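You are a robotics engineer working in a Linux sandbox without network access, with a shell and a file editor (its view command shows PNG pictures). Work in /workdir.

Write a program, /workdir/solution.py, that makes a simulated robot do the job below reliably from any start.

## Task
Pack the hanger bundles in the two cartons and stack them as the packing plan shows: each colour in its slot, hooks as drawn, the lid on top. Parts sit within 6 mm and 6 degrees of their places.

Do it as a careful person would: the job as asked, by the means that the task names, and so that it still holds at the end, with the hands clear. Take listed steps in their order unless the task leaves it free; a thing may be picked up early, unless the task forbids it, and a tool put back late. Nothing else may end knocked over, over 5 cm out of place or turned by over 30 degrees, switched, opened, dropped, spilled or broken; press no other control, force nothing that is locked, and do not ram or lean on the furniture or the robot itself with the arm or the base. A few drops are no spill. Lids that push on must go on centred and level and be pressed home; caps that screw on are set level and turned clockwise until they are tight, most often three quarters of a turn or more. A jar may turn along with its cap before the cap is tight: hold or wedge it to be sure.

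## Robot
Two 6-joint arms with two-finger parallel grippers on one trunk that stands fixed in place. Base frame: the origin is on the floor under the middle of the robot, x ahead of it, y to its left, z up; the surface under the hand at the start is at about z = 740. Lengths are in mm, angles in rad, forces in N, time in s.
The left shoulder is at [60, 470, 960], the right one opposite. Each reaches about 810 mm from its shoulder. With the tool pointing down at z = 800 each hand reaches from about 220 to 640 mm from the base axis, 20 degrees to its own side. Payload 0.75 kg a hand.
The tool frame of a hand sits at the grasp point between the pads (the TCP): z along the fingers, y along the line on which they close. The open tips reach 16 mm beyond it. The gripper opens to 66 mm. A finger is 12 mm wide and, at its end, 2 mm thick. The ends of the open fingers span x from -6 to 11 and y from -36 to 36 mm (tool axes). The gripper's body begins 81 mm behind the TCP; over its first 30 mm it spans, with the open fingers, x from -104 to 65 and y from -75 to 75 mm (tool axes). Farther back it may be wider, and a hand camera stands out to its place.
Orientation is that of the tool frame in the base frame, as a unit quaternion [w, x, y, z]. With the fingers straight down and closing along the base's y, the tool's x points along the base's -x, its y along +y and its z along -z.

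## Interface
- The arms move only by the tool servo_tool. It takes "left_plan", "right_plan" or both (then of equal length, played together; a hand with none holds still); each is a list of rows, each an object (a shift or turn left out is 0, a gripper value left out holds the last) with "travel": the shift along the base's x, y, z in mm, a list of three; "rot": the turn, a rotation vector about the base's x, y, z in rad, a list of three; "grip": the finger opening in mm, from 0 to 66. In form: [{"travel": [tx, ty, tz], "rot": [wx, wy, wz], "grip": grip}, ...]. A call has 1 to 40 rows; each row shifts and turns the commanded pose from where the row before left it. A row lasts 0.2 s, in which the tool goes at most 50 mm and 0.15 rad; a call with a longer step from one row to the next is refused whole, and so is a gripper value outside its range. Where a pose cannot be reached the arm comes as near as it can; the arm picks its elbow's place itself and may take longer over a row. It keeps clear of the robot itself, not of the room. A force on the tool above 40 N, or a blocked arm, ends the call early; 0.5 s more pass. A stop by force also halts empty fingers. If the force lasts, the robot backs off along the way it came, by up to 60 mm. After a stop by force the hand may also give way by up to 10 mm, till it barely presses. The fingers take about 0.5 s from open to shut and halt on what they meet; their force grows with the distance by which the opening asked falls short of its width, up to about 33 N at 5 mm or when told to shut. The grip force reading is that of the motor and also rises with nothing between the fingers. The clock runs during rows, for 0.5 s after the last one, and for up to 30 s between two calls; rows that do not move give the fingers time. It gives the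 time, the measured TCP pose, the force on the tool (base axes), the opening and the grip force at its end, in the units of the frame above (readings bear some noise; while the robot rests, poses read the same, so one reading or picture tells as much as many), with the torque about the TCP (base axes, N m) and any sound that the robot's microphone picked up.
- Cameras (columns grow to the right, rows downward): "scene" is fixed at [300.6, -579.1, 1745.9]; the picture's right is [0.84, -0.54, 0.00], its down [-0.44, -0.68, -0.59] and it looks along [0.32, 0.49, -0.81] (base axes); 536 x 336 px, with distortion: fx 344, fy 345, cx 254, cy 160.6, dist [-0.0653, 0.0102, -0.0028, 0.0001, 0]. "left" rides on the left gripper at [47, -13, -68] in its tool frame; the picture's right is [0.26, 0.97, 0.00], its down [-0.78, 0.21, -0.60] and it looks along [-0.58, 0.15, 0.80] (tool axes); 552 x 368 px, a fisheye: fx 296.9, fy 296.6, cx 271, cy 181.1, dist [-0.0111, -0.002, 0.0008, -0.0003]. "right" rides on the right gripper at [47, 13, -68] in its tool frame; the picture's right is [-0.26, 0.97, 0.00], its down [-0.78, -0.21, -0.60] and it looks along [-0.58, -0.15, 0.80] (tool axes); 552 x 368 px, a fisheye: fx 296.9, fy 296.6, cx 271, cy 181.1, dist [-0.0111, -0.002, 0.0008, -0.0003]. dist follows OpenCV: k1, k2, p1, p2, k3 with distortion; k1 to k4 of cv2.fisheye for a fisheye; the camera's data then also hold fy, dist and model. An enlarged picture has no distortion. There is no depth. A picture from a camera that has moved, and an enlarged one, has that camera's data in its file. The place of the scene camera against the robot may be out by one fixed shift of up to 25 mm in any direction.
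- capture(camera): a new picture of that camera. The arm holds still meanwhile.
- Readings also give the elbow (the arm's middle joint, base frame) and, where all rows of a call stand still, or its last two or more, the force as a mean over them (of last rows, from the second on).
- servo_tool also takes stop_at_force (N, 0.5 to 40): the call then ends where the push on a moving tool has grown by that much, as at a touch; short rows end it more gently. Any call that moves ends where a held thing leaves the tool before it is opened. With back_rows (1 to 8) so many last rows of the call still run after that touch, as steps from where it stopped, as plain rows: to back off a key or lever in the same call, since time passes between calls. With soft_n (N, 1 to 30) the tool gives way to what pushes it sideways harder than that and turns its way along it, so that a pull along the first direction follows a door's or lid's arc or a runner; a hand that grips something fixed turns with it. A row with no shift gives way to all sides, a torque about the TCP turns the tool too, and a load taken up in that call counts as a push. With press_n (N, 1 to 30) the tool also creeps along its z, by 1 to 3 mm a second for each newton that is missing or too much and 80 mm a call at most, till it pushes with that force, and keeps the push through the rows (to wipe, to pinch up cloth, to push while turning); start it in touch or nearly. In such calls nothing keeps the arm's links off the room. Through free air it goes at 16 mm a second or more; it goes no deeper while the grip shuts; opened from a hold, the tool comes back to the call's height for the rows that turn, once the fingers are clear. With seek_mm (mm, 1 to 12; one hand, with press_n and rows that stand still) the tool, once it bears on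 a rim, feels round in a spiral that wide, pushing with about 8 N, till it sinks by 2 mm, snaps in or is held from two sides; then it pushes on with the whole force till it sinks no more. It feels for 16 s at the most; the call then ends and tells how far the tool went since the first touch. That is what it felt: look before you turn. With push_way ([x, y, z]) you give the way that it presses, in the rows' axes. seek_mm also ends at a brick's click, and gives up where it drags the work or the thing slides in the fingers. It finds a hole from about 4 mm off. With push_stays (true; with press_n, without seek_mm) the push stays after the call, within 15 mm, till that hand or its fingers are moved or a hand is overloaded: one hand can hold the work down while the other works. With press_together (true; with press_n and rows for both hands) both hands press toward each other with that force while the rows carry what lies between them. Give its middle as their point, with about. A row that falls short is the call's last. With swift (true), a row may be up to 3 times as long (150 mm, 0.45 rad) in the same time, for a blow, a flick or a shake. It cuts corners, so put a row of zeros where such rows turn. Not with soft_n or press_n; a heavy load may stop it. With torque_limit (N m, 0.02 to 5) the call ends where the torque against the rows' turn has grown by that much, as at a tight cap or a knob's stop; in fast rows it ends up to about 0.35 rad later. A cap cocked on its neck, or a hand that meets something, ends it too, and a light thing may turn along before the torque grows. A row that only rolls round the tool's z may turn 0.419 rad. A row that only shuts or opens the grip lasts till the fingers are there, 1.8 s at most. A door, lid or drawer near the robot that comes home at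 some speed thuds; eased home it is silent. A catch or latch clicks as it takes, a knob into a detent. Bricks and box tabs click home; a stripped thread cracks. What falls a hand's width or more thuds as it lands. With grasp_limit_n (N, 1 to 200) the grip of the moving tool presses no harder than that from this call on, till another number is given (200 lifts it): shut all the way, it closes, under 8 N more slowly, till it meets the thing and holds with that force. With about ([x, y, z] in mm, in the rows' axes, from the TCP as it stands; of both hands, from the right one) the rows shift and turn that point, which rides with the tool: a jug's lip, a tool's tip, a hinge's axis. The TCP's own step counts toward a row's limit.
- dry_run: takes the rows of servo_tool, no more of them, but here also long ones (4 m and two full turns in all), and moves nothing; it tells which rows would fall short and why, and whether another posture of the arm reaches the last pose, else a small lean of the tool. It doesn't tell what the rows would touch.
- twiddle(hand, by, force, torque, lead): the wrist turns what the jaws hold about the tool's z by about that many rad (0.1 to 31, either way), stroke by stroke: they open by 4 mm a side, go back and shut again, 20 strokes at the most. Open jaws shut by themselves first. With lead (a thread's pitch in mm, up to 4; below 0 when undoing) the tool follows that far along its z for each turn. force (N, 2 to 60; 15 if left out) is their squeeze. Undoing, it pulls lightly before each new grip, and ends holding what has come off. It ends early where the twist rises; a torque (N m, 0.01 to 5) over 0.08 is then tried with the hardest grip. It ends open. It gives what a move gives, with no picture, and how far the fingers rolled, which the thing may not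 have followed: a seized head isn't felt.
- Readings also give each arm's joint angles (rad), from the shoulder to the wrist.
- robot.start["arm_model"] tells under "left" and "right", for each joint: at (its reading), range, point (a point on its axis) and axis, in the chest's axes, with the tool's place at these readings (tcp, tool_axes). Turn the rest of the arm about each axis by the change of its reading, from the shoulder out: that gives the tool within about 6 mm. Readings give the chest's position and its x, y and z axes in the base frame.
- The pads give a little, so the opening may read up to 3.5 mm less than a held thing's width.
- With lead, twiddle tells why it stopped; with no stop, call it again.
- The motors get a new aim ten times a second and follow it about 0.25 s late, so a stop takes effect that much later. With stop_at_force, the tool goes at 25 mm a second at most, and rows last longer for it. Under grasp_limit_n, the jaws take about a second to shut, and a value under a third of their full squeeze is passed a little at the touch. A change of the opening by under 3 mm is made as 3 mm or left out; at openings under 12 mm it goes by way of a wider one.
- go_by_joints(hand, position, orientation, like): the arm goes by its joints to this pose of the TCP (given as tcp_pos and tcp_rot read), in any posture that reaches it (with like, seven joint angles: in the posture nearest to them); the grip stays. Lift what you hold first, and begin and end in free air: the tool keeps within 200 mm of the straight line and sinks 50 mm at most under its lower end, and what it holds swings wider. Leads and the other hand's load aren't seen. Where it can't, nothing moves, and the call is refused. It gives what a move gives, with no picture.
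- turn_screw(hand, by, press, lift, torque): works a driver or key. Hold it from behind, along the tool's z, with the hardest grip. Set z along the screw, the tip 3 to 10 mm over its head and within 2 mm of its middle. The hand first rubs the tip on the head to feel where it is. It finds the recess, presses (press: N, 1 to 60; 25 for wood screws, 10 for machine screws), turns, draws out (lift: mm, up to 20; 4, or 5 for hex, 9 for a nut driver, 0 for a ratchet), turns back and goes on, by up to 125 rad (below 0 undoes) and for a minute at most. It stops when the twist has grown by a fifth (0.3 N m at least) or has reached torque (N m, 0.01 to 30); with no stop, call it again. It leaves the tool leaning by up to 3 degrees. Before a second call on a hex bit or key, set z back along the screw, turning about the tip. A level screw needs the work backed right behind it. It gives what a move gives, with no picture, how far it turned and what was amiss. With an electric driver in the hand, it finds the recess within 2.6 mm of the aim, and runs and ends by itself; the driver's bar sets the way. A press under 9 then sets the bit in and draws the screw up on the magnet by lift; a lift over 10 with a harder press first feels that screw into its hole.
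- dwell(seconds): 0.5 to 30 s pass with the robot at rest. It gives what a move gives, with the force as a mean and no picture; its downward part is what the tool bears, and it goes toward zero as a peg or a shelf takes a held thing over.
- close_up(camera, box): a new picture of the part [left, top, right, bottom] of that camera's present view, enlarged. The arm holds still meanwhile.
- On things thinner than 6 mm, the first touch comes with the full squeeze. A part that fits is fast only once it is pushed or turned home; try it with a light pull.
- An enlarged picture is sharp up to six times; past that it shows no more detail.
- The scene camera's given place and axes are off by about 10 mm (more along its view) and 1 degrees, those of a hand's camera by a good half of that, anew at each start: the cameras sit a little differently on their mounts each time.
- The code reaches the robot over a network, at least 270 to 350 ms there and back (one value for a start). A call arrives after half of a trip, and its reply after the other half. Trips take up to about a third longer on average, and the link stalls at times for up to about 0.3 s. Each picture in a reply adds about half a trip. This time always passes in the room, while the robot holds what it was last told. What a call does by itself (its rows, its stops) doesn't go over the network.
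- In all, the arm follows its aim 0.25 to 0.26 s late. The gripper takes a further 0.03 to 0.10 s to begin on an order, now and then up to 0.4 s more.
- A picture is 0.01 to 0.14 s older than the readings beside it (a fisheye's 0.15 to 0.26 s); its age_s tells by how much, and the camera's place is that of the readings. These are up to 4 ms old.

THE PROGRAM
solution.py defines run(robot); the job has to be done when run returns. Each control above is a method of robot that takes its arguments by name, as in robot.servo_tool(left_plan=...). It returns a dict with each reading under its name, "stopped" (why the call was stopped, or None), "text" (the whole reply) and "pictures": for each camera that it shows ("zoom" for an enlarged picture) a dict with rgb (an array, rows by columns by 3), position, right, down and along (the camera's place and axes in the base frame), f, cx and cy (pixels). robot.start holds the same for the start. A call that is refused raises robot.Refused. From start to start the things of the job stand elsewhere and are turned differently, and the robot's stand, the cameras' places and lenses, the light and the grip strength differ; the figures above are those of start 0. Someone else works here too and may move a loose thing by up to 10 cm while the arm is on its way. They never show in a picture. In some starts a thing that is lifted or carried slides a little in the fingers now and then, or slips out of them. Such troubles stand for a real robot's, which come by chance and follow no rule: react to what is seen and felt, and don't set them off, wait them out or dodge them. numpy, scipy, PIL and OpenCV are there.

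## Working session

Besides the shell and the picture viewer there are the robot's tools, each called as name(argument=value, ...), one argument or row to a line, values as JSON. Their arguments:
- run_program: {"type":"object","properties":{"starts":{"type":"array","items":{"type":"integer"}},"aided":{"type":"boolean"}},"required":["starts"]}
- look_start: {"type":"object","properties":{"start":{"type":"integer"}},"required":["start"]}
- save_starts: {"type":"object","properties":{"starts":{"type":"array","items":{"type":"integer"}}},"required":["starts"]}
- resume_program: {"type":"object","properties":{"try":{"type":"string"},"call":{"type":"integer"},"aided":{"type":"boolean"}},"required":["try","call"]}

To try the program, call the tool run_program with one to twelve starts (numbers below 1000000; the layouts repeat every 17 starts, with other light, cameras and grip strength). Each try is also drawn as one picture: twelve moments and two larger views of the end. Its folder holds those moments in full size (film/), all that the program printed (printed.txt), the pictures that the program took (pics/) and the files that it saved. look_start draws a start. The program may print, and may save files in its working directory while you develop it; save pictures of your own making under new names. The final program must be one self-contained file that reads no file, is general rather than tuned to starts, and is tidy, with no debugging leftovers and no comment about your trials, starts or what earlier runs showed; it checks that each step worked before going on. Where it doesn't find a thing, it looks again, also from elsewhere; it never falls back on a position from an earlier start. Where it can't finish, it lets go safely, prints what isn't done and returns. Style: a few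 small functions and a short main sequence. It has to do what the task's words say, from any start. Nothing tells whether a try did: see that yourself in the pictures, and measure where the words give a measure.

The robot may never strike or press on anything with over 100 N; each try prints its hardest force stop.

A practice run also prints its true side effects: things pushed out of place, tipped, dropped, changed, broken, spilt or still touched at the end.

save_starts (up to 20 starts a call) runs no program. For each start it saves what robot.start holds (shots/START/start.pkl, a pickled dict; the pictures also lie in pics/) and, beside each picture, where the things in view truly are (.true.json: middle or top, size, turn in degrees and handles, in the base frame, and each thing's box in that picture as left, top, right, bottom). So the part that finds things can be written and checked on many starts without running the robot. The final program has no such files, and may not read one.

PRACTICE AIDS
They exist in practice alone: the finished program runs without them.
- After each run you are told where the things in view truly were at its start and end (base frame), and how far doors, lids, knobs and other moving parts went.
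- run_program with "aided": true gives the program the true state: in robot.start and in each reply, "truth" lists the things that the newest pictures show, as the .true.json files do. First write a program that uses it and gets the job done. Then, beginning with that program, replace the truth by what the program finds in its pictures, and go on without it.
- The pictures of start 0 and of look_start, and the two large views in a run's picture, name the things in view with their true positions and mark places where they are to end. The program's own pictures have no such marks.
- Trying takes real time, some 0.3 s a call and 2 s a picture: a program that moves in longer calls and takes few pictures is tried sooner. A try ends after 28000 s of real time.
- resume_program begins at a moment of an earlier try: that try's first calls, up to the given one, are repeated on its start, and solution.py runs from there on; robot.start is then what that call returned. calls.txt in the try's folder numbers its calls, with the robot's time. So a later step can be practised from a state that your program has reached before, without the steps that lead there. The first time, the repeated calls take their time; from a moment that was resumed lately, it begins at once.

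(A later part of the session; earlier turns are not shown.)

```bash
cd /workdir; cat src/80_job.py
```

```text
# ------------------------------------------------------------------- the job

SKIN = np.vstack([apply(T, grid(np.linspace(-1, 1, 2 + int(half_sizes(T)[0])), np.linspace(-.9, .9, 13), (-1, 1)))
                  for T in BUNDLE.boxes])


class Grip:
    """How a bundle sits in the tapered fingers: their opening, and the stripes of its hangers in the hand's camera."""

    def __init__(self, view, bundle):
        T = inv(view.pose()) @ bundle.pose()
        points = apply(T, SKIN)
        seen = ~view.covers(points) & ~(hits(points, T @ BUNDLE.boxes) > 2).any(0) & (norm(points) < 135)
        hook = SKIN[:, 2] > 84
        self.parts = [view.project(points[part]) for part in (seen & hook, seen & ~hook) if part.sum() > 20]
        self.width, self.pattern = view.eye.width, self.stripes(view)

    def stripes(self, view):
        slope = cv2.Sobel(cv2.GaussianBlur(np.log(view.channels[..., LIGHT] + .02), (1, 5), 0), -1, 1, 0) / 8
        slope /= np.sqrt(cv2.blur(slope ** 2, (15, 15)) + 1e-4)
        return [values / norm(values) for values in (view.at(slope, pixels) for pixels in self.parts)]

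    def kept(self, view):
        return abs(view.eye.width - self.width) < .5 and all(a @ b > .5 for a, b in zip(self.pattern, self.stripes(view)))


class Packer:
    """Moves things from station to station."""

    def __init__(self, scene):
        self.scene, self.grip, self.located, self.widest = scene, None, False, 0

    def holds(self, arm, thing):
        return thing.base is arm and .55 < arm.width / thing.shape.thick < 1.5

    def steady(self, arm, thing):
        """Make sure that a thing is in the hand, and tell whether it still sits there as it was located."""
        if not self.holds(arm, thing):
            raise Trouble(f'the {thing.name} is not in the hand')
        if thing.shape is BUNDLE:
            view = self.scene.look(arm)
            self.located &= self.grip is None or self.grip.kept(view)
            self.grip = Grip(view, thing)
        return self.located

    def locate(self, arm, thing, precision):
        """Measure a carton or the lid; a bundle is known from its rack."""
        if thing.shape is not BUNDLE:
            self.scene.measure(arm, precision, thing)

    def take(self, arm, thing, grasp, station):
        scene, shape = self.scene, thing.shape
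        scene.park(arm.other)
        scene.travel(arm, thing.pose() @ grasp @ shape.back, grip=shape.wide)
        self.locate(arm, thing, 1.3)
        arm.settle(thing.pose() @ grasp @ shape.back, (2.5, 2, 4))
        arm.go(thing.pose() @ grasp @ move(Z, -14), speed=16)
        self.locate(arm, thing, 1.5)
        arm.go(thing.pose() @ grasp, speed=16, grip=shape.snug)
        arm.settle(thing.pose() @ grasp, (2, 1, 1.5))
        start, tools = thing.pose(), station.poses() @ grasp
        arm.grip(0)
        off = log(inv(arm.tool()) @ start @ grasp) * [1, 0, 1, 0, 1, 0]
        thing.base, thing.offset, self.grip, self.located = arm, exp(off) @ inv(grasp), None, True
        self.widest = max(BUNDLE.thick, arm.width + .4)
        self.steady(arm, thing)
        arm.go(tools[1], raised(tools[2], 130 * abs(grasp[2, 1])))
        self.steady(arm, thing)
        self.locate(arm, thing, 2.5)

    def put(self, arm, thing, station):
        scene, shape, exact = self.scene, thing.shape, station.base in self.scene.cartons
        if exact and shape is LID:
            scene.measure(arm, 1, station.base)  # before the lid hides it
        scene.travel(arm, station.poses()[2] @ inv(thing.offset), thing)
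        for _ in range(3):
            things = [thing] * (not self.steady(arm, thing) or shape is not BUNDLE)
            things += [station.base] * (exact and shape is not LID)
            if things:
                scene.measure(arm, (1.3 if shape is BUNDLE else .9) if exact else 2.5, *things)
            self.located, tools = True, station.poses() @ inv(thing.offset)
            if exact and shape is BUNDLE and arm.width > self.widest or not within_reach(arm.solve(tools), 4 * DEG).all():
                raise Trouble(f'the {thing.name} has slid in the fingers')
            if self.insert(arm, thing, *tools) and not self.shoved(arm, thing, station):
                self.release(arm, thing, station)
            if not self.holds(arm, thing):
                return self.leave(arm, thing, station)
            arm.go(raised(arm.tool(), max(0, (tools[1] - arm.tool())[2, 3])), tools[2])
            self.located = False
        raise Trouble(f'the {thing.name} does not go in')

    def insert(self, arm, thing, bottom, hover, top):
        """Whether a thing goes down to its place without standing on something or moving in the fingers."""
        with suppress(Trouble):
            arm.settle(top, (1.5, 3, 5), thing.offset, thing.shape.feet)
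            if self.lower(arm, thing, top, hover, 50):
                arm.settle(hover, (1.5 if thing.shape is BUNDLE else .9, .9, 2.5), thing.offset, thing.shape.feet)
                if self.steady(arm, thing):
                    entered = self.wiggle(arm, thing, hover) if thing.shape is BUNDLE else hover
                    return self.lower(arm, thing, entered, bottom, 19) and self.steady(arm, thing)
        return False

    def wiggle(self, arm, thing, hover):
        """Sink past the tips of the teeth from side to side, so that a bundle finds its slot."""
        depths = np.linspace(5, 13, 11)
        swayed = raised(hover, -depths) @ thing.offset @ move(Y, 2 * (-1) ** np.arange(11)) @ inv(thing.offset)
        arm.go(*swayed, raised(hover, -14), speed=3)
        return raised(hover, -14)

    def lower(self, arm, thing, top, bottom, stage):
        """Go down in stages of at most that many mm; False where the hand lags behind."""
        for target in np.linspace(top, bottom, 2 + int((top - bottom)[2, 3] / stage))[1:]:
            arm.go(target, speed=stage / 2)
            if ((arm.tool() - target) @ thing.offset)[2, 3] > 4 + stage / 12:
                return False
        return True

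    def shoved(self, arm, thing, station):
        """Whether a bundle has pushed its carton aside, as it does when one end stays on a tooth."""
        if thing.shape is not BUNDLE or station.base.shape is RACK:
            return False
        before = station.base.pose()
        self.scene.measure(arm, 2, station.base)
        return abs((inv(before) @ station.base.pose())[0, 3]) > 3

    def release(self, arm, thing, station):
        """Open the fingers; shut them again just above a bundle, which may have stayed between them."""
        arm.grip(thing.shape.loose)
        if thing.shape is BUNDLE:
            arm.go(raised(arm.tool(), DROP - (station.ways[0] - station.rest)[2, 3]))
            arm.grip(0)

    def leave(self, arm, thing, station):
        """Draw back and see that the thing sits in its place."""
        scene, shape, stacked = self.scene, thing.shape, isinstance(station.base, Thing)
        rest = station.base.pose() @ station.rest
        thing.rest_on(station.base if shape is BUNDLE else Place(rest, JUST_PUT if stacked else SET_DOWN), rest)
        arm.go(arm.tool() @ shape.back)
        if shape is BUNDLE:
            return scene.confirm(arm, thing)
        scene.measure(arm, 1.3, thing, *[station.base] * (stacked and shape is CARTON))
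        if stacked and (abs(apply(inv(station.base.pose() @ station.rest) @ thing.pose(), shape.feet) - shape.feet) > (5, 5, 4)).any():
            thing.rest_on(Place(thing.pose(), RESTING), thing.pose())
            raise Trouble(f'the {thing.name} is not seated')

    def put_aside(self, arm, thing):
        """Put a thing that is still held on a stop."""
        scene, grasp, stops = self.scene, inv(thing.offset), self.scene.stops(thing)
        ways = np.reshape([stop.poses() for stop in stops], (-1, 3, 4, 4))
        costs = reach_costs([arm], thing.shape, ways, grasp[None])[:, 0] + norm((ways[:, 0] - thing.pose())[:, :3, 3]) / 800
        usable = (stops[i] for i in np.argsort(costs) if costs[i] < np.inf and scene.fits(arm, thing, grasp, stops[i]))
        for stop in islice(usable, 3):
            if self.holds(arm, thing):
                with suppress(Trouble):
                    arm.go(scene.open_way(thing, Station(thing, hover=0)).poses()[2] @ inv(thing.offset))
                with suppress(Trouble):
                    self.put(arm, thing, scene.open_way(thing, stop))

    def let_go(self):
        """Set down what is held, open the hands and draw them back from the things."""
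        for arm in self.scene.arms:
            for thing in self.scene.things:
                if self.holds(arm, thing):
                    arm.play([{'travel': [0, 0, -10]}] * 40, stop_at_force=12)
                if thing.base is arm:
                    thing.rest_on(Place(thing.pose(), RESTING), thing.pose())
                    thing.misses = LOST
            if arm.width < BUNDLE.loose:
                arm.grip(BUNDLE.wide)
            if gaps(arm.tool()[:3, 3], self.scene.hulls()) < 10:
                with suppress(Trouble):
                    arm.go(arm.tool() @ CARTON.back)

    def bring(self, thing, goals):
        """Move a thing, by way of stops if need be, until it is in one of the goals."""
        scene, later = self.scene, []
        for _ in range(10):
            scene.explore()
            try:
                moved, arm, grasp, (start, station, *later) = scene.next_move(thing, goals, later[:-1] + scene.stops(thing))
                self.take(arm, moved, grasp, start)
                self.put(arm, moved, station)
                if station in goals:
                    return
            except Trouble as trouble:
                print(f'{trouble}: trying again')
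                for held in scene.things:
                    if held.base in scene.arms:
                        self.put_aside(held.base, held)
                self.let_go()
        raise Trouble(f'the {thing.name} is not in its place')

    def pack(self, carton, bundles):
        shoulder = self.scene.arms[int(bundles[0].pose()[1, 3] < 0)].links[:3]
        slots = list(range(7))[::1 if apply(inv(carton.pose()), [shoulder])[0, 1] < 0 else -1]
        for i, slot in enumerate(slots):
            self.bring(bundles[slot], [in_carton(carton, slot, entry) for entry in slots[i:]])

    def stack(self, lower, upper):
        self.bring(upper, [on_carton(lower, NESTED)])
        upper.base = upper.base.again(RESTING)
        lower.rest_on(upper, lower.pose())


def share_out(plan, racks, bundles):
    """The bundles for the slots of each carton, from the rack that suits it best."""
    tiers, left = [], list(bundles)
    for colours in plan:
        rack = max(racks, key=lambda rack: (Counter(colours) & Counter(b.colour for b in left if b.base is rack)).total())
        tiers.append([])
        for colour in colours:
            tiers[-1].append(max((b for b in left if b.colour == colour), key=lambda b: b.base is rack))
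            left.remove(tiers[-1][-1])
    return tiers


def do_job(scene, packer, to_do):
    """Do the steps in their order and strike each from the list."""
    tiers = share_out(scene.take_stock(), scene.racks, scene.bundles())
    lower, upper = scene.cartons
    packer.bring(lower, [on_table(*scene.stack_spot(lower, upper, scene.lid, tiers))])
    packer.pack(lower, tiers[0])
    to_do.pop(0)
    packer.stack(lower, upper)
    to_do.pop(0)
    packer.pack(upper, tiers[1])
    to_do.pop(0)
    packer.bring(scene.lid, [on_carton(upper, LID_SEAT, turn) for turn in TURNS])
    to_do.pop(0)


def run(robot):
    scene = Scene(robot)
    packer = Packer(scene)
    to_do = ['packing the lower carton', 'stacking the cartons', 'packing the upper carton', 'putting the lid on']
    try:
        do_job(scene, packer, to_do)
    except (Trouble, robot.Refused) as trouble:
        print(f'Not done: {", ".join(to_do)} ({trouble})')
        packer.let_go()
    for arm in scene.arms:
        with suppress(Trouble):
            scene.park(arm)
```

```bash
cd /workdir; cat src/70_scene.py
```

```text
# --------------------------------------------------------------------- scene

SURENESS = {'blue': 1, 'pink': 1, None: .8, 'gold': .6, 'white': .3}  # card looks golden and the table white
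AREAS = [grid((230, 950), ys, (TABLE, 900)) for ys in ((-620, 150), (-150, 620))]
JUST_FOUND = spread(50, 50, .4, .05, .05, 12)
RESTING = spread(1.5, 1.5, .4, .1, .1, .5)
JUST_PUT = spread(3, 3, 3, 1.3, 1.3, 1.2)
LOST = 3  # views in a row that must miss a thing before its place is given up


class Eyes(Planner):
    """Moves the cameras and keeps the known things and the calibration up to date from each picture."""

    def __init__(self, robot):
        super().__init__([Arm(robot, name) for name in ('left', 'right')])
        self.robot, self.camera = robot, SceneCamera(robot.start['pictures']['scene'])
        self.overview = View(robot.start['pictures']['scene'], self.camera)
        self.survey, self.marks, self.votes = Survey(self.arms + [self.camera]), [], defaultdict(Counter)

    def travel(self, arm, T, load=None, **options):
        goal = arm.solve(T)
        held = (load.shape, load.offset) if load else ()
        path = route(arm, arm.q, goal, self.obstacles(arm, load), *held, rounds=5) if within_reach(goal, 2 * DEG) else None
        if path is None:
            raise Trouble(f'no way for the {arm.name} arm')
        arm.follow(path, **options)

    def park(self, *arms):
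        for arm in arms:
            T = pointing(270, 540 * arm.side, 1100, 0)
            if norm((arm.tool() - T)[:3, 3]) > 30:
                self.travel(arm, T, grip=66)

    def aim(self, arm, point, distance, marks=()):
        """Bring a hand's camera to a new view of a point that shows much of the marks; False if there is none."""
        around, spin = RANDOM.uniform(-np.pi, np.pi, (2, 4000))
        cameras = (pose(*point, around) @ move(RY, np.arccos(RANDOM.uniform(.35, 1, 4000)))
                   @ move(Z, distance * RANDOM.uniform(.8, 1.2, 4000)) @ move(RX, np.pi) @ move(RZ, spin) @ move(RX, -.17))
        q = arm.solve(cameras @ inv(arm.mount()))
        costs = strain(q) + abs(norm((q - arm.q) * JOINT_MM) - 350) / 500
        best = np.argsort(costs)[:min(200, np.isfinite(costs).sum())]
        best = best[gaps(np.hstack(body_points(arm, q[best])), self.obstacles(arm)).min(-1, initial=999) > 50][:80]
        screens = self.screens(arm)
        for i in sorted(best, key=lambda i: costs[i] - sum(len(m.plain(cameras[i], screens)) ** .5 for m in marks))[:3]:
            path = route(arm, arm.q, q[i], self.obstacles(arm))
            if path is not None:
                arm.follow(path, grip=66, rest=1)
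                return True
        return False

    def screens(self, eye, *without):
        """Boxes that may hide things from an eye."""
        return np.vstack([arm.boxes() for arm in self.arms if arm is not eye] + [
            thing.pose() @ thing.shape.boxes for thing in self.things if thing not in without])

    def look(self, arm):
        view = View(self.robot.capture(camera=arm.name)['pictures'][arm.name], arm)
        if arm.width > 60:
            sight_fingers(self.survey, view)
        view.cover_fingers()
        return view

    def zoom(self, points):
        pixels = self.overview.project(apply(inv(self.overview.pose()), points))
        size = np.array(self.overview.covered.shape[::-1]) - 1
        corners = [*np.clip(pixels.min(0) - 6, 0, size - 40), *np.clip(pixels.max(0) + 6, 40, size)]
        reply = self.robot.close_up(camera='scene', box=[float(value) for value in corners])
        return View(reply['pictures']['zoom'], self.camera)

    def study(self, view):
        for thing in self.things:
            too_near = thing.shape is BUNDLE and norm(thing.centre() - view.pose()[:3, 3]) < 160
            if isinstance(thing.base, Place) and not too_near and (thing.shape is not RACK or self.marks):
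                self.sight(view, thing)
        return view

    def sight(self, view, thing, narrow=1, sure=0):
        """Look for a thing where it is expected and, if it is there, learn from it."""
        parts = [part for part in self.things if part.base is thing and thing.shape is RACK]
        shape = joined([part.model(part.offset) for part in [thing] + parts])
        guess, cov = self.survey.expect(view, thing.base)
        cov = cov * narrow + RESTING * (thing.shape is RACK)
        fit = Fit(view, shape, guess, cov, inv(view.pose()) @ grown(self.screens(view.eye, thing, *parts), 1.5))
        if fit.share < thing.shape.trust + sure or fit.count < 25 + 700 * sure:
            thing.misses += len(fit.edges) > 80 and fit.share < .6 * thing.shape.trust
            if len(fit.edges) > 80 and thing.base not in self.survey.spans:
                thing.base.doubt = thing.base.doubt / 3  # search more widely next time
            return False
        self.survey.add(fit, thing.base)
        thing.misses = 0
        self.read(view, thing, view.pose() @ fit.pose @ thing.offset)
        return True

    def read(self, view, thing, T):
        """Count the votes of the marks on a thing that the view shows at that pose."""
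        camera, screens = thing.pose() @ inv(T) @ view.pose(), self.screens(view.eye)
        for mark in self.marks:
            if mark.thing is thing:
                tints = view.tints(mark.plain(camera, screens))
                self.votes[mark.question].update(mark.meanings[tint] for tint in tints if tint in mark.meanings)

    def views(self, arm, things):
        """Pictures of things: from an arm as it stands, from the scene camera, and from the other arm."""
        points = np.vstack([surface(thing.pose() @ thing.shape.hull, 400) for thing in things])
        marks = [Mark(thing, thing.shape.edges[::6, :3]) for thing in things]
        small = things[0].shape is BUNDLE
        yield self.look(arm)
        for i in range(5):
            if i == 3 * small:
                yield self.zoom(points)
            elif self.aim(arm.other, *((things[0].centre(), 280) if small else (points.mean(0), 400)), marks):
                yield self.look(arm.other)

    def measure(self, arm, precision, *things):
        """Locate things anew, in the hand or at rest, to about that many mm."""
        holds = {thing: thing.offset for thing in things if thing.base is arm}
        for thing in things:
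            thing.misses = 0
            if thing in holds:
                thing.rest_on(Place(thing.pose(), carried(inv(thing.offset), thing.shape.give)), thing.pose())
            elif thing.base in self.survey.spans:
                thing.base = thing.base.again(RESTING)
        try:
            for view in self.views(arm, things):
                for thing, hold in holds.items():
                    thing.offset = inv(thing.base.first) @ arm.pose() @ hold  # a resting arm creeps
                self.study(view)
                vague = {thing: self.survey.vagueness(thing.base, thing.shape.feet) / precision for thing in things}
                if max(vague.values()) < 1 or any(thing.misses >= LOST for thing in things):
                    break
        finally:
            for thing in holds:
                self.survey.forget(thing.base)
                thing.rest_on(arm, thing.pose())
        self.park(arm.other)
        for thing in things:
            if thing.misses >= LOST or vague[thing] > 1.6:
                thing.misses = LOST
                raise Trouble(f'the {thing.name} is not seen where it should be')


class Scene(Eyes):
    """Finds the things and reads the plan."""

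    def __init__(self, robot):
        super().__init__(robot)
        self.cartons, self.racks = ([Thing(name, shape) for _ in range(2)] for name, shape in (('carton', CARTON), ('rack', RACK)))
        self.lid, self.card = Thing('lid', LID), Thing('packing plan', CARD)
        self.stock = [*self.cartons, self.lid, self.card, *self.racks]
        self.missing, self.views_taken = list(self.stock), Counter()
        self.marks = [*band_marks(*self.cartons), *band_marks(*self.cartons[::-1]), *plan_marks(self.card)]

    def take_stock(self):
        """The carton of each tier with its colours from the back to the band."""
        for _ in range(3):
            self.explore()
            answers = {question: leader(votes) for question, votes in self.votes.items()}
            plan = [[answers[tier, slot] for slot in range(7)] for tier in range(2)]
            if sorted(plan[0] + plan[1]) == sorted(bundle.colour for bundle in self.bundles()):
                break
            for rack in self.racks:
                self.lose(rack)
        else:
            raise Trouble('the bundles do not match the plan')
        for thing in self.cartons + self.bundles():
            thing.offset = thing.offset @ move(RZ, answers[thing] + answers['hooks'] * (thing.shape is BUNDLE))
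        corners = surface(self.hulls()[len(FIXED):], 400)[:, :2]
        self.table, self.marks = np.array([corners.min(0), corners.max(0)]), []
        self.cartons.sort(key=lambda carton: (carton is answers['yellow']) != (answers['band', 0] == 'yellow'))
        for carton, name in zip(self.cartons, ('lower carton', 'upper carton')):
            carton.name = name
        return plan

    def bundles(self):
        return [thing for thing in self.stock if thing.shape is BUNDLE]

    def explore(self):
        """Look around until all things are found and read and the arms are calibrated."""
        for attempt in range(6):
            self.drop_missed()
            for thing in {mark.thing for mark in self.unread() if attempt in (2, 4)}:
                self.lose(thing)
            if self.missing:
                self.park(*self.arms)
                for area in AREAS:
                    self.discover(self.zoom(area))
            for arm in self.arms:
                for _ in range(14):
                    if wishes := self.wishes(arm):
                        self.park(arm.other)
                        self.inspect(arm, *wishes[RANDOM.integers(len(wishes))])
            if not self.missing and not self.unread():
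                return
        raise Trouble(f'cannot make out the {(self.missing or [self.unread()[0].thing])[0].name}')

    def unread(self):
        return [mark for mark in self.marks if mark.thing in self.things and leader(self.votes[mark.question]) is None]

    def wishes(self, arm):
        """Points on an arm's side that its camera should see, with the distance and the marks there."""
        wishes, unread = [], self.unread()
        if self.views_taken[arm] < 10:
            wishes += [(thing.centre(), 400) for thing in self.things if thing.shape in (CARTON, LID)]
        if self.views_taken[arm] >= 4:
            wishes += [(mark.centre(), 210 if mark.thing.shape is RACK else 350, [m for m in unread if m.thing is mark.thing])
                       for mark in unread]
        for thing in self.missing * 2:
            anywhere = RANDOM.uniform([300, 0, 800], [850, 450, 800]) * [1, arm.side, 1]
            wishes.append((thing.centre() if thing.base else anywhere, 420))
        return [wish for wish in wishes if wish[0][1] * arm.side > -170]

    def inspect(self, arm, *wish):
        if self.aim(arm, *wish):
            self.discover(self.look(arm))
            self.views_taken[arm] += 1
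            self.drop_missed()
        if self.missing:
            self.discover(self.zoom(AREAS[RANDOM.integers(2)]))

    def drop_missed(self):
        for thing in self.things:
            if thing.misses >= LOST:
                self.lose(thing)

    def lose(self, thing):
        self.missing.append(thing)
        if self.marks:
            self.survey.forget(thing.base)
            thing.base = None
        if thing.shape is RACK:
            self.stock = [other for other in self.stock if other.base is not thing]
            self.marks = [mark for mark in self.marks if mark.thing is not thing]
        elif thing.shape is CARTON:
            self.votes[thing], self.votes['yellow'] = Counter(), Counter()

    def discover(self, view):
        self.study(view)
        search = Search(view) if self.missing else None
        for thing in self.missing:
            if thing.shape is BUNDLE:
                self.find_in_rack(view, thing)
                continue
            others = np.array([other.pose() for other in self.things] + [pose()])
            height = NESTED * any(other.base is thing and other.shape is CARTON for other in self.stock)
            places = search.racks() if thing.shape is RACK else search.places(thing.shape, height)
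            free = (T for T in places if norm((T - others)[:, :2, 3]).min() > 150)
            any(self.try_place(view, thing, T) for T in islice(free, 3))

    def find_in_rack(self, view, bundle):
        """Take a lost bundle to be in the nearest free slot that shows its colour."""
        for slot in sorted(self.stops(bundle), key=lambda slot: norm(log(inv(bundle.pose()) @ slot.poses()[0]) * [1, 1, 0, 0, 0, 50])):
            if leader(self.colours(view, slot.base, slot.rest), 5) == bundle.colour:
                bundle.base, bundle.offset, bundle.misses = slot.base, slot.rest, 0
                self.missing = [other for other in self.missing if other is not bundle]
                return

    def confirm(self, arm, bundle):
        """Look until a bundle's colour shows in its slot."""
        for _ in range(8):
            if leader(self.colours(self.look(arm), bundle), 2) == bundle.colour:
                return
            self.aim(arm, bundle.centre(), 260, [Mark(bundle, CREST)])
        bundle.misses = LOST
        raise Trouble(f'the {bundle.name} is not in its slot')

    def try_place(self, view, thing, T):
        """Take a missing thing to stand at a pose, if the view bears that out."""
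        before = thing.base, thing.offset, self.stock, self.missing
        if thing.base and thing.shape is not CARD and np.cos(yaw_of(T) - yaw_of(thing.pose())) < 0:
            T = T @ move(RZ, np.pi)
        thing.base, thing.offset = Place(T, JUST_FOUND), np.eye(4)
        self.missing = [other for other in self.missing if other is not thing]
        bundles = self.bundles_in(view, thing) if thing.shape is RACK else []
        self.stock = self.stock + bundles
        if len(bundles) == 7 * (thing.shape is RACK) and self.sight(view, thing, .04, .1):
            self.marks += hook_marks(thing, bundles)
            return True
        thing.base, thing.offset, self.stock, self.missing = before
        return False

    def bundles_in(self, view, rack):
        """Centre a rack on the seven slots in a row that most surely show bundles, and give these."""
        row = [leader(self.colours(view, rack, pose(0, k * RACK_PITCH, RACK_FLOOR)), 5) for k in range(-5, 6)]
        first = np.convolve([SURENESS.get(colour, 0) for colour in row], np.ones(7), 'valid').argmax()
        rack.base = Place(rack.pose() @ move(Y, (first - 2) * RACK_PITCH), JUST_FOUND)
        return [Thing(f'{colour} bundle', BUNDLE, rack, slot, str(colour))
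                for slot, colour in zip(RACK_SLOTS, row[first:]) if colour in COLOURS]

    def colours(self, view, thing, T=np.eye(4)):
        """The colours that a view shows along the top of a bundle at that pose on a thing."""
        return Counter(view.tints(Mark(thing, apply(T, CREST), near=np.inf).plain(view.pose(), self.screens(view.eye))))
```

```bash
cd /workdir; cat offline.py; cat devlog.py; cat e6.py; cat lg.sh; cat build.py
```

```text
from core import *
import pickle,sys,time
from lay import layout
def tpose(t): return pose(t['centre'][0],t['centre'][1],t['centre'][2]-t['size'][2]/2,t['yaw']*DEG)
def xyz(T): return np.r_[T[:3,3],Rotation.from_matrix(T[:3,:3]).as_euler('ZYX',degrees=True)]
np.set_printoptions(precision=1,suppress=True,linewidth=190)
class N: rows=calls=moves=0; thick=0
def follow(s,path,speed=42,grip=None,rest=0): N.rows+=len(s.paced(np.vstack([s.q,path]),speed)); N.calls+=1; s.q=np.array(path[-1])
def grip(s,w): N.calls+=2; s.width=w or N.thick
Arm.follow=follow; Arm.grip=grip
class Off(Scene):
    def measure(s,*a): pass
    def explore(s): pass
    def confirm(s,*a): pass
    def take_stock(s):
        L=s.L; J=lambda T:T@pose(*RANDOM.normal(0,s.jit,2),0,RANDOM.normal(0,s.jit/200))
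        g=lambda n:tpose([t for t in L if n in t['name']][0]); s.missing=[]; s.marks=[]
        for t,n in zip(s.cartons+[s.lid],('yellow','green','lid')): t.base=Place(J(g(n)),RESTING); t.name=n
        s.card.base=Place(pose(*g('lid')[:3,3])@pose(140,20,0,-np.pi/2),RESTING)
        for sg,rack in zip((1,-1),s.racks):
            b=sorted([t for t in L if 'bundle' in t['name'] and t['centre'][1]*sg>0],key=lambda t:t['centre'][0])
            c=np.array([t['centre'] for t in b]); idx=[0,1,2,3,4,5,6] if len(b)==7 else [0,2,3,4,5,6] if norm(c[1]-c[0])>40 else [0,1,2,3,4,6]
            k=np.polyfit(np.array(idx)-3,c[:,:2],1); rack.base=Place(J(pose(*k[1],740,np.arctan2(k[0,1],k[0,0])-np.pi/2)),RESTING)
            for i in range(7)[::-1 if '-r' in sys.argv else 1]:
                t=b[idx.index(i)] if i in idx else dict(name='white hanger bundle',yaw=-90); c=t['name'].split()[0]
                s.stock.append(Thing(c+f" {'LR'[sg<0]}{i}",BUNDLE,rack,RACK_SLOTS[i]@move(RZ,np.pi*(t['yaw']>0)),c))
        corners=surface(s.hulls()[len(FIXED):],400)[:,:2]; s.table=np.array([corners.min(0),corners.max(0)])
        return [['blue','blue','pink','white','white','gold','gold'],['white','blue','gold','gold','pink','pink','white']]
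    def first_move(s,thing,goals,stops):
        t=time.time(); found=Scene.first_move(s,thing,goals,stops)
        if not found: return print('   no way',thing.name)
        arm,g,sts=found; st=sts[1]; w=st.poses(); N.thick=thing.shape.thick; N.moves+=1
        if V>1 or V and thing.shape is not BUNDLE: print(f"   {thing.name}: {arm.name} tilt {np.degrees(np.arccos(-g[2,2])):.0f} roll {np.arcsin(g[2,1])/DEG:.0f} at {g[:2,3].round()} -> {'GOAL' if st in goals else 'stop'} {xyz(w[0])[:4].round()} aside {st.aside:.0f} up {sts[0].ways[2][2,3]:.0f},{w[2][2,3]-w[0][2,3]:.0f} ({time.time()-t:.1f}s)")
        return arm,g,sts
class P(Packer):
    def steady(s,*a): return True
    def release(s,*a): N.thick=0; Packer.release(s,*a)
V=sys.argv.count('-v'); Off.jit=sum(float(a[2:]) for a in sys.argv if a[:2]=='-j')
if __name__=='__main__':
  for k in [int(a) for a in sys.argv[1:] if a[0]!='-'] or range(17):
    class R: start=pickle.load(open(f'shots/{k}/start.pkl','rb'))
    s=Off(R); s.L=layout(k); t=time.time(); N.rows=N.calls=N.moves=0
    try: do_job(s,P(s),[0]*4); print(k,f'ok {time.time()-t:.0f}s rows {N.rows} calls {N.calls} moves {N.moves}',flush=True)
    except Trouble as e: print(k,'FAILED',e,flush=True)
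import time,traceback,os
from rec import Recorder
from lay import layout
np.set_printoptions(precision=1,suppress=True,linewidth=190)
def tpose(t): return pose(t['centre'][0],t['centre'][1],t['centre'][2]-t['size'][2]/2,t['yaw']*DEG)
def xyz(T): return np.r_[T[:3,3],Rotation.from_matrix(T[:3,:3]).as_euler('ZYX',degrees=True)]
def tw(v): return np.r_[v[:3],v[3:]/DEG]
def sh(v): return '['+' '.join(f'{x:.1f}' for x in v)+']'
MID={BUNDLE:63.5,CARTON:76,LID:25}
_Fit=Fit
class Fit(_Fit):
    last=None
    def __init__(s,*a,**k): _Fit.__init__(s,*a,**k); Fit.last=s
class Logged(Scene):
    tag='survey'; focus=None; ready=False
    def __init__(s,robot):
        s.r=Recorder(robot); s.f=open('log.txt','w'); s.o=''; s.t0=time.process_time(); Scene.__init__(s,s.r)
        L=layout(int(os.getcwd().split('start')[-1])%17); s.L=L; s.true_racks=[]
        for sg in(1,-1):
            b=sorted([t for t in L if 'bundle' in t['name'] and t['centre'][1]*sg>0],key=lambda t:t['centre'][0])
            c=np.array([t['centre'] for t in b]); idx=[0,1,2,3,4,5,6] if len(b)==7 else [0,2,3,4,5,6] if norm(c[1]-c[0])>40 else [0,1,2,3,4,6]
            s.true_racks.append(np.polyfit(np.array(idx)-3,c[:,:2],1)[1])
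    def say(s,t): print(f"{s.r.n:3d} {s.r.clock:4.0f}",t,file=s.f,flush=True)
    def gauge(s):
        a=np.array(sorted([r.pose()[:2,3] for r in s.racks],key=lambda p:-p[1])); b=np.array(s.true_racks)
        ang=lambda p:np.arctan2(*(p[0]-p[1])[::-1]); return pose(*b.mean(0),0,ang(b)-ang(a))@pose(*-a.mean(0))
    def true(s,thing,L=None):
        if 'truth' not in s.r.last and not L: return None,''
        T=s.gauge()@thing.pose(); c=apply(T,[(0,0,MID[thing.shape])])[0]
        key=thing.colour or {'lower':'yellow','upper':'green'}.get(thing.name.split()[0],'lid')
        L=[t for t in L or s.r.last['truth'] if key in t['name']]
        if not L: return None,'unlisted'
        t=min(L,key=lambda t:norm(np.array(t['centre'])-c)); e=T[:3,:3].T@(np.array(t['centre'])-c); dy=wrap(t['yaw']*DEG-yaw_of(T))/DEG
        if thing.shape is LID: dy=(dy+90)%180-90
        if key=='white' and norm(e)>45: return None,'unlisted?'
        z=apply(T,thing.shape.feet)[:,2]; s.err=e,dy
        return t,f"err {sh(e)} yaw {dy:.1f} tilt {t['tilt']}/{np.degrees(np.arccos(min(1,T[2,2]))):.1f} low {t['foot_top_z'][0]:.0f}/{z.min():.0f}"
    def sight(s,view,thing,*a):
        ok=Scene.sight(s,view,thing,*a); f=Fit.last
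        if (f.count>=25 and (not s.ready or thing in (s.focus or ()))) or a or (not ok and thing.misses and len(f.edges)>80): s.o+=f" {'+' if ok else '-'}{thing.name[:3]} {f.share:.2f}/{f.count}"+'!'*(thing.misses*(not a))
        if a: s.say(f'    try {thing.name} {xyz(thing.pose())[:4]} {s.o}'); s.o=''
        return ok
    def study(s,view):
        s.o+=f' |{view.eye.name[0]}'; Scene.study(s,view); a=view.eye; hand=a in s.arms
        if s.focus: s.o+=' v'+sh([s.survey.vagueness(t.base,t.shape.feet) for t in s.focus])
        elif not s.ready or s.missing: s.say(f'   {s.o}'); s.o=''
        s.r.note('view',s.tag,a.name,view.pose(),hand and a.tool(),hand and a.mount(),hand and a.width,getattr(s,'subject',None),[(t.name,t.pose()) for t in s.things],s.gauge() if s.ready else None); return view
    def lose(s,t):
        s.say(f'!!! lose {t.name}'); Scene.lose(s,t)
    def measure(s,arm,precision,*things):
        s.focus=things; s.o=''; old=[t.pose() for t in things]
        try: Scene.measure(s,arm,precision,*things)
        finally:
            s.say(f'  {s.tag}{s.o}'); s.o=''; s.focus=None
            for t,T in zip(things,old): s.say(f'      {t.name[:5]} moved {sh(tw(log(inv(T)@t.pose())))} {s.true(t)[1]}')
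    def take_stock(s):
        plan=Scene.take_stock(s); s.ready=True; worst=0; bad=0
        for t in s.things:
            if t.shape in MID:
                u,o=s.true(t,s.L)
                if u and not(t.colour=='white' and norm(s.err[0])>20):
                    worst=max(worst,norm(s.err[0]))
                    if norm(s.err[0])>3 or abs(s.err[1])>2: s.say(f'BAD {t.name} {o}'); bad+=1
        ok=plan==[['blue','blue','pink','white','white','gold','gold'],['white','blue','gold','gold','pink','pink','white']]
        s.say(f"SURVEY views {list(s.views_taken.values())} worst {worst:.1f} bad {bad} plan {ok} hooks {dict(s.votes['hooks'])} cpu {time.process_time()-s.t0:.0f}"); return plan
    def first_move(s,thing,goals,stops):
        found=Scene.first_move(s,thing,goals,stops)
        if not found: return s.say(f'!! no way for {thing.name}')
        arm,g,sts=found; st=sts[1]; w=st.poses(); s.subject=s.things.index(thing)
        s.say(f"{thing.name}: {arm.name} tilt {np.degrees(np.arccos(-g[2,2])):.0f} roll {np.arcsin(g[2,1])/DEG:.0f} at {g[:2,3].round()} from {xyz(thing.pose())[:2].round()} -> {'GOAL' if st in goals else 'stop'} {xyz(w[0])[:4].round()} aside {st.aside:.0f}")
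        return arm,g,sts

_Grip=Grip
class Grip(_Grip):
    out=''
    def kept(g,view):
        ok=_Grip.kept(g,view); Grip.out+=f" {'' if ok else '!'}"+'/'.join(f'{100*a@b:.0f}' for a,b in zip(g.pattern,g.stripes(view)))+(f'(w{view.eye.width})' if abs(view.eye.width-g.width)>.25 else ''); return ok
SPOIL=0
class LoggedPacker(Packer):
    count=0
    def locate(p,arm,thing,precision): p.scene.tag={1.3:'before',1.5:'near',2.5:'held'}[precision]; Packer.locate(p,arm,thing,precision)
    def put(p,arm,thing,station): p.scene.tag='over'; p.tries=0; Packer.put(p,arm,thing,station)
    def steady(p,arm,thing):
        s=p.scene; was=p.located; ok=Packer.steady(p,arm,thing)
        if thing.shape is BUNDLE:
            s.r.note('grip',thing.colour,arm.name,arm.mount(),thing.offset,arm.width,s.true(thing)[1])
            if was and not ok: s.say(f'  !! SLID{Grip.out} {s.true(thing)[1]}'); Grip.out=''
        return ok
    def insert(p,arm,thing,bottom,hover,top):
        s=p.scene; p.tries+=1; p.count+=p.tries==1
        if thing.shape is BUNDLE: s.say(f'  over w {arm.width} {s.true(thing)[1]}')
        if SPOIL and thing.shape is BUNDLE and p.tries==1 and p.count%SPOIL==0:
            D=pose(0,RANDOM.choice([-1.6,1.6]),0,RANDOM.choice([-1.3,1.3])*DEG); bottom,hover=(T@thing.offset@D@inv(thing.offset) for T in(bottom,hover)); s.say('  spoilt')
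        ok=Packer.insert(p,arm,thing,bottom,hover,top)
        if not ok or Grip.out: s.say(f"  {'in' if ok else '!! NOT IN'}{Grip.out}"); Grip.out=''
        return ok
    def lower(p,arm,thing,hover,rest,stage):
        s=p.scene; e0=apply(inv(hover@thing.offset)@thing.pose(),thing.shape.feet)-thing.shape.feet
        try: ok=Packer.lower(p,arm,thing,hover,rest,stage)
        except Trouble as t: s.say(f'  !! {t}'); raise
        e=log(inv(rest@thing.offset)@thing.pose())
        if stage<30 or not ok or abs(e[2])>5: s.say(f"  {'down' if ok else '!! STANDS'}{stage} from {sh(abs(e0).max(0))} to {sh(tw(e))} w {arm.width} f {s.r.last[arm.name+'_force']} {s.true(thing)[1]}")
        return ok
    def shoved(p,arm,thing,station):
        p.scene.tag='bottom'; r=Packer.shoved(p,arm,thing,station); p.scene.tag='over'
        if r: p.scene.say('  !! SHOVED')
        return r
    def release(p,arm,thing,station):
        Packer.release(p,arm,thing,station)
        if p.holds(arm,thing): p.scene.say(f'  !! HANGS w {arm.width} {p.scene.true(thing)[1]}')
    def wiggle(p,arm,thing,hover,*a):
        s=p.scene; T=Packer.wiggle(p,arm,thing,hover,*a); s.say(f"  wiggled{a} to {sh(tw(log(inv(T@thing.offset)@thing.pose())))} f {s.r.last[arm.name+'_force']} {s.true(thing)[1]}"); return T
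    def leave(p,arm,thing,station):
        s=p.scene; s.tag='after'; n=s.r.n; Packer.leave(p,arm,thing,station)
        if thing.shape is BUNDLE: s.say(f'  after {s.r.n-n} calls {s.true(thing)[1]}')
    def put_aside(p,arm,thing): p.scene.say(f'!!! ASIDE {sys.exc_info()[1]} {p.scene.true(thing)[1]}'); Packer.put_aside(p,arm,thing)
    def let_go(p): p.scene.say(f'!!! RECOVER {sys.exc_info()[1]} widths {[a.width for a in p.scene.arms]}'); Packer.let_go(p)
import sys; sys.path.insert(0,'/workdir')
exec(open('/workdir/devlog.py').read())
def run(robot):
    s=Logged(robot); p=LoggedPacker(s)
    try: do_job(s,p,[0]*4); s.park(*s.arms); s.say('DONE'); print('done')
    except Exception as e: s.say(f'TROUBLE {traceback.format_exc()}'); print('TROUBLE',e)
    s.r.capture(camera='scene')
#!/bin/bash
# lg.sh run from to : compact log
awk -v a=${2:-0} -v b=${3:-99999} '$1+0>=a && $1+0<=b' $1/log.txt | sed 's/ at \[.*-> / /; s/  */ /g; s/ aside 0//; s/ roll 0//' | cut -c1-${4:-190}
import sys,glob
parts=sorted(glob.glob('/workdir/src/[0-9]*.py'))
s=''.join(open(p).read() for p in parts)
open('/workdir/core.py','w').write(s)
for t in sys.argv[1:]: s+='\n\n'+open(t).read()
open('/workdir/solution.py','w').write(s)
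```

```bash
cd /workdir; cp -r src src_ctx9; cat t68.py | cut -c1-220; cat src/65_reading.py
```

```text
from t66 import *
base=setp(Pn,z0=74,x1=12.7,z1=65.4,x2=120.5,z2=23.3,x3=126,z3=15.8,x4=124.5,z4=8,x5=117,z5=4.2,z6=4.2,hr=18.7,hz=106.2,hx=0,er=12.5,ex=116.8,ez=14.7,hR=22,bl=0)
V={'stadium':setp(base,a_=4.8,b_=.01,r=3.2,k_=0),'stadium gold':setp(base,a_=4.8,b_=.01,r=3.2,k_=0,bl_g=-.6),'round':setp(base,a_=5.7,b_=.9,r=2.3,k_=0),'sheared':setp(base,a_=5.7,b_=1,r=2.2,k_=.6,k_shL=-.6,k_barL=-.6,k_h
def free(a):
    o,P=a; v,scr=mk(o); f=Fit(v,shape(P,o['col'])[0],inv(o['cam'])@o['T'],spread(3,3,3,3,3,3),scr)
    T=o['gauge']@o['cam']@f.pose; e=T[:3,:3].T@(np.array(o['truth']['centre'])-apply(T,[(0,0,63.5)])[0]); dr=log(inv(T)@pose(yaw=o['truth']['yaw']*DEG))[3:]
    return [o['holder']=='left',*e,*dr/DEG,f.share,f.count]
W=[o for o in D if o['eye']!='scene' and o['truth']['tilt']<=1]
with Pool(2) as pool:
  for k,P in V.items():
    A=test(pool,k,P,(2.5,.4,3.5,3,5,.8),.7,'hold',0); print('   ',np.percentile(abs(A[:,2:7]),[50,80,95],axis=0).T.round(1).tolist())
    R=np.array(pool.map(free,[(o,P) for o in W],20),float); R=R[R[:,-1]>40]
    print('    free',*[np.median(R[R[:,0]==h][:,1:],0) for h in(0,1)],'mad',1.48*np.median(abs(R[:,1:7]),0))


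# ------------------------------------------------------------------- reading

ARC = pose(0, 0, 84.5) @ move(RY, -35 * DEG)  # where a hook's closed side joins its neck


class Mark:
    """Points on a thing whose colours are votes on a question."""

    def __init__(self, thing, points, question=None, meanings=None, avoid=(), behind=(), near=900):
        self.thing, self.points, self.question, self.meanings, self.near = thing, points, question, meanings, near
        self.avoid, self.behind = np.reshape(avoid, (-1, 4, 4)), np.reshape(behind, (-1, 4, 4))

    def centre(self):
        return apply(self.thing.pose(), self.points).mean(0)

    def plain(self, camera, screens):
        """Those of the points, in a camera's frame, that are near enough and that nothing hides or mimics."""
        T = inv(camera) @ self.thing.pose()
        points = apply(T, self.points)
        points = points[np.isnan(hits(points, T @ self.avoid)).all(0) & (norm(points) < self.near)]
        if len(self.behind):
            points = points[(hits(points, T @ self.behind) < 0).any(0)]
        return points[~(hits(points, inv(camera) @ screens) > 2).any(0)] if len(points) else points


def band_marks(carton, other):
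    """On which side a carton has its band, and which carton has the yellow one."""
    for turn in TURNS:
        points = apply(move(RZ, turn), grid(range(-110, 111, 20), -91, (80, 95)))
        yield Mark(carton, points, carton, {'yellow': turn, 'green': turn, 'gold': np.pi - turn})
        yield Mark(carton, points, 'yellow', {'yellow': carton, 'green': other})


def plan_marks(card):
    """The band and the seven colours of each tier, and which way the hooks are drawn."""
    rows = 36 + 30.2 * np.arange(7)[::-1]
    for tier, x in enumerate((-158, -9.5)):
        strip = grid(x + np.array([-39, -36, 88, 91]), 0, (16, 20, 24, 28))
        yield Mark(card, apply(CARD_LEAN, strip), ('band', tier), {c: c for c in ('yellow', 'green')})
        for slot, z in enumerate(rows):
            drawing = grid(x + np.arange(-15, 16, 5), 0, (z + 4, z + 7))
            yield Mark(card, apply(CARD_LEAN, drawing), (tier, slot), {c: c for c in COLOURS})
        for turn in TURNS:
            hooks = grid(x + np.cos(turn) * np.array([2.8, 4]), 0, rows + 17.3)
            yield Mark(card, apply(CARD_LEAN, hooks), 'hooks', dict.fromkeys(('blue', 'pink', 'gold'), turn), near=410)


def hook_marks(rack, bundles):
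    """On which side each hook is closed: there its colour shows, on the open side what lies behind."""
    sides = [(bundle, turn, bundle.offset @ move(RZ, turn) @ ARC) for bundle in bundles for turn in TURNS]
    for bundle, turn, T in sides:
        avoid = [other @ box((0, 22), (-10, 10), (-4.5, 4.5)) for _, _, other in sides if other is not T]
        avoid += [b.offset @ grown(part, 1.2) for b in bundles if b.colour == bundle.colour for part in BUNDLE.boxes]
        behind = [b.offset @ grown(part, -1) for b in bundles if b.colour != 'white' for part in BUNDLE.boxes]
        meanings = {colour: turn if colour == bundle.colour else np.pi - turn for colour in COLOURS}
        yield Mark(rack, apply(T, grid((8, 11, 14, 17), (-6, -3, 0, 3, 6), 0)), bundle, meanings, avoid,
                   behind if bundle.colour == 'white' else (), 450)


def leader(votes, lead=12):
    """The answer that has a clear lead, or None."""
    (first, most), (_, second) = (votes.most_common(2) + [(None, 0)] * 2)[:2]
    return first if most >= lead + 1.5 * second else None
```

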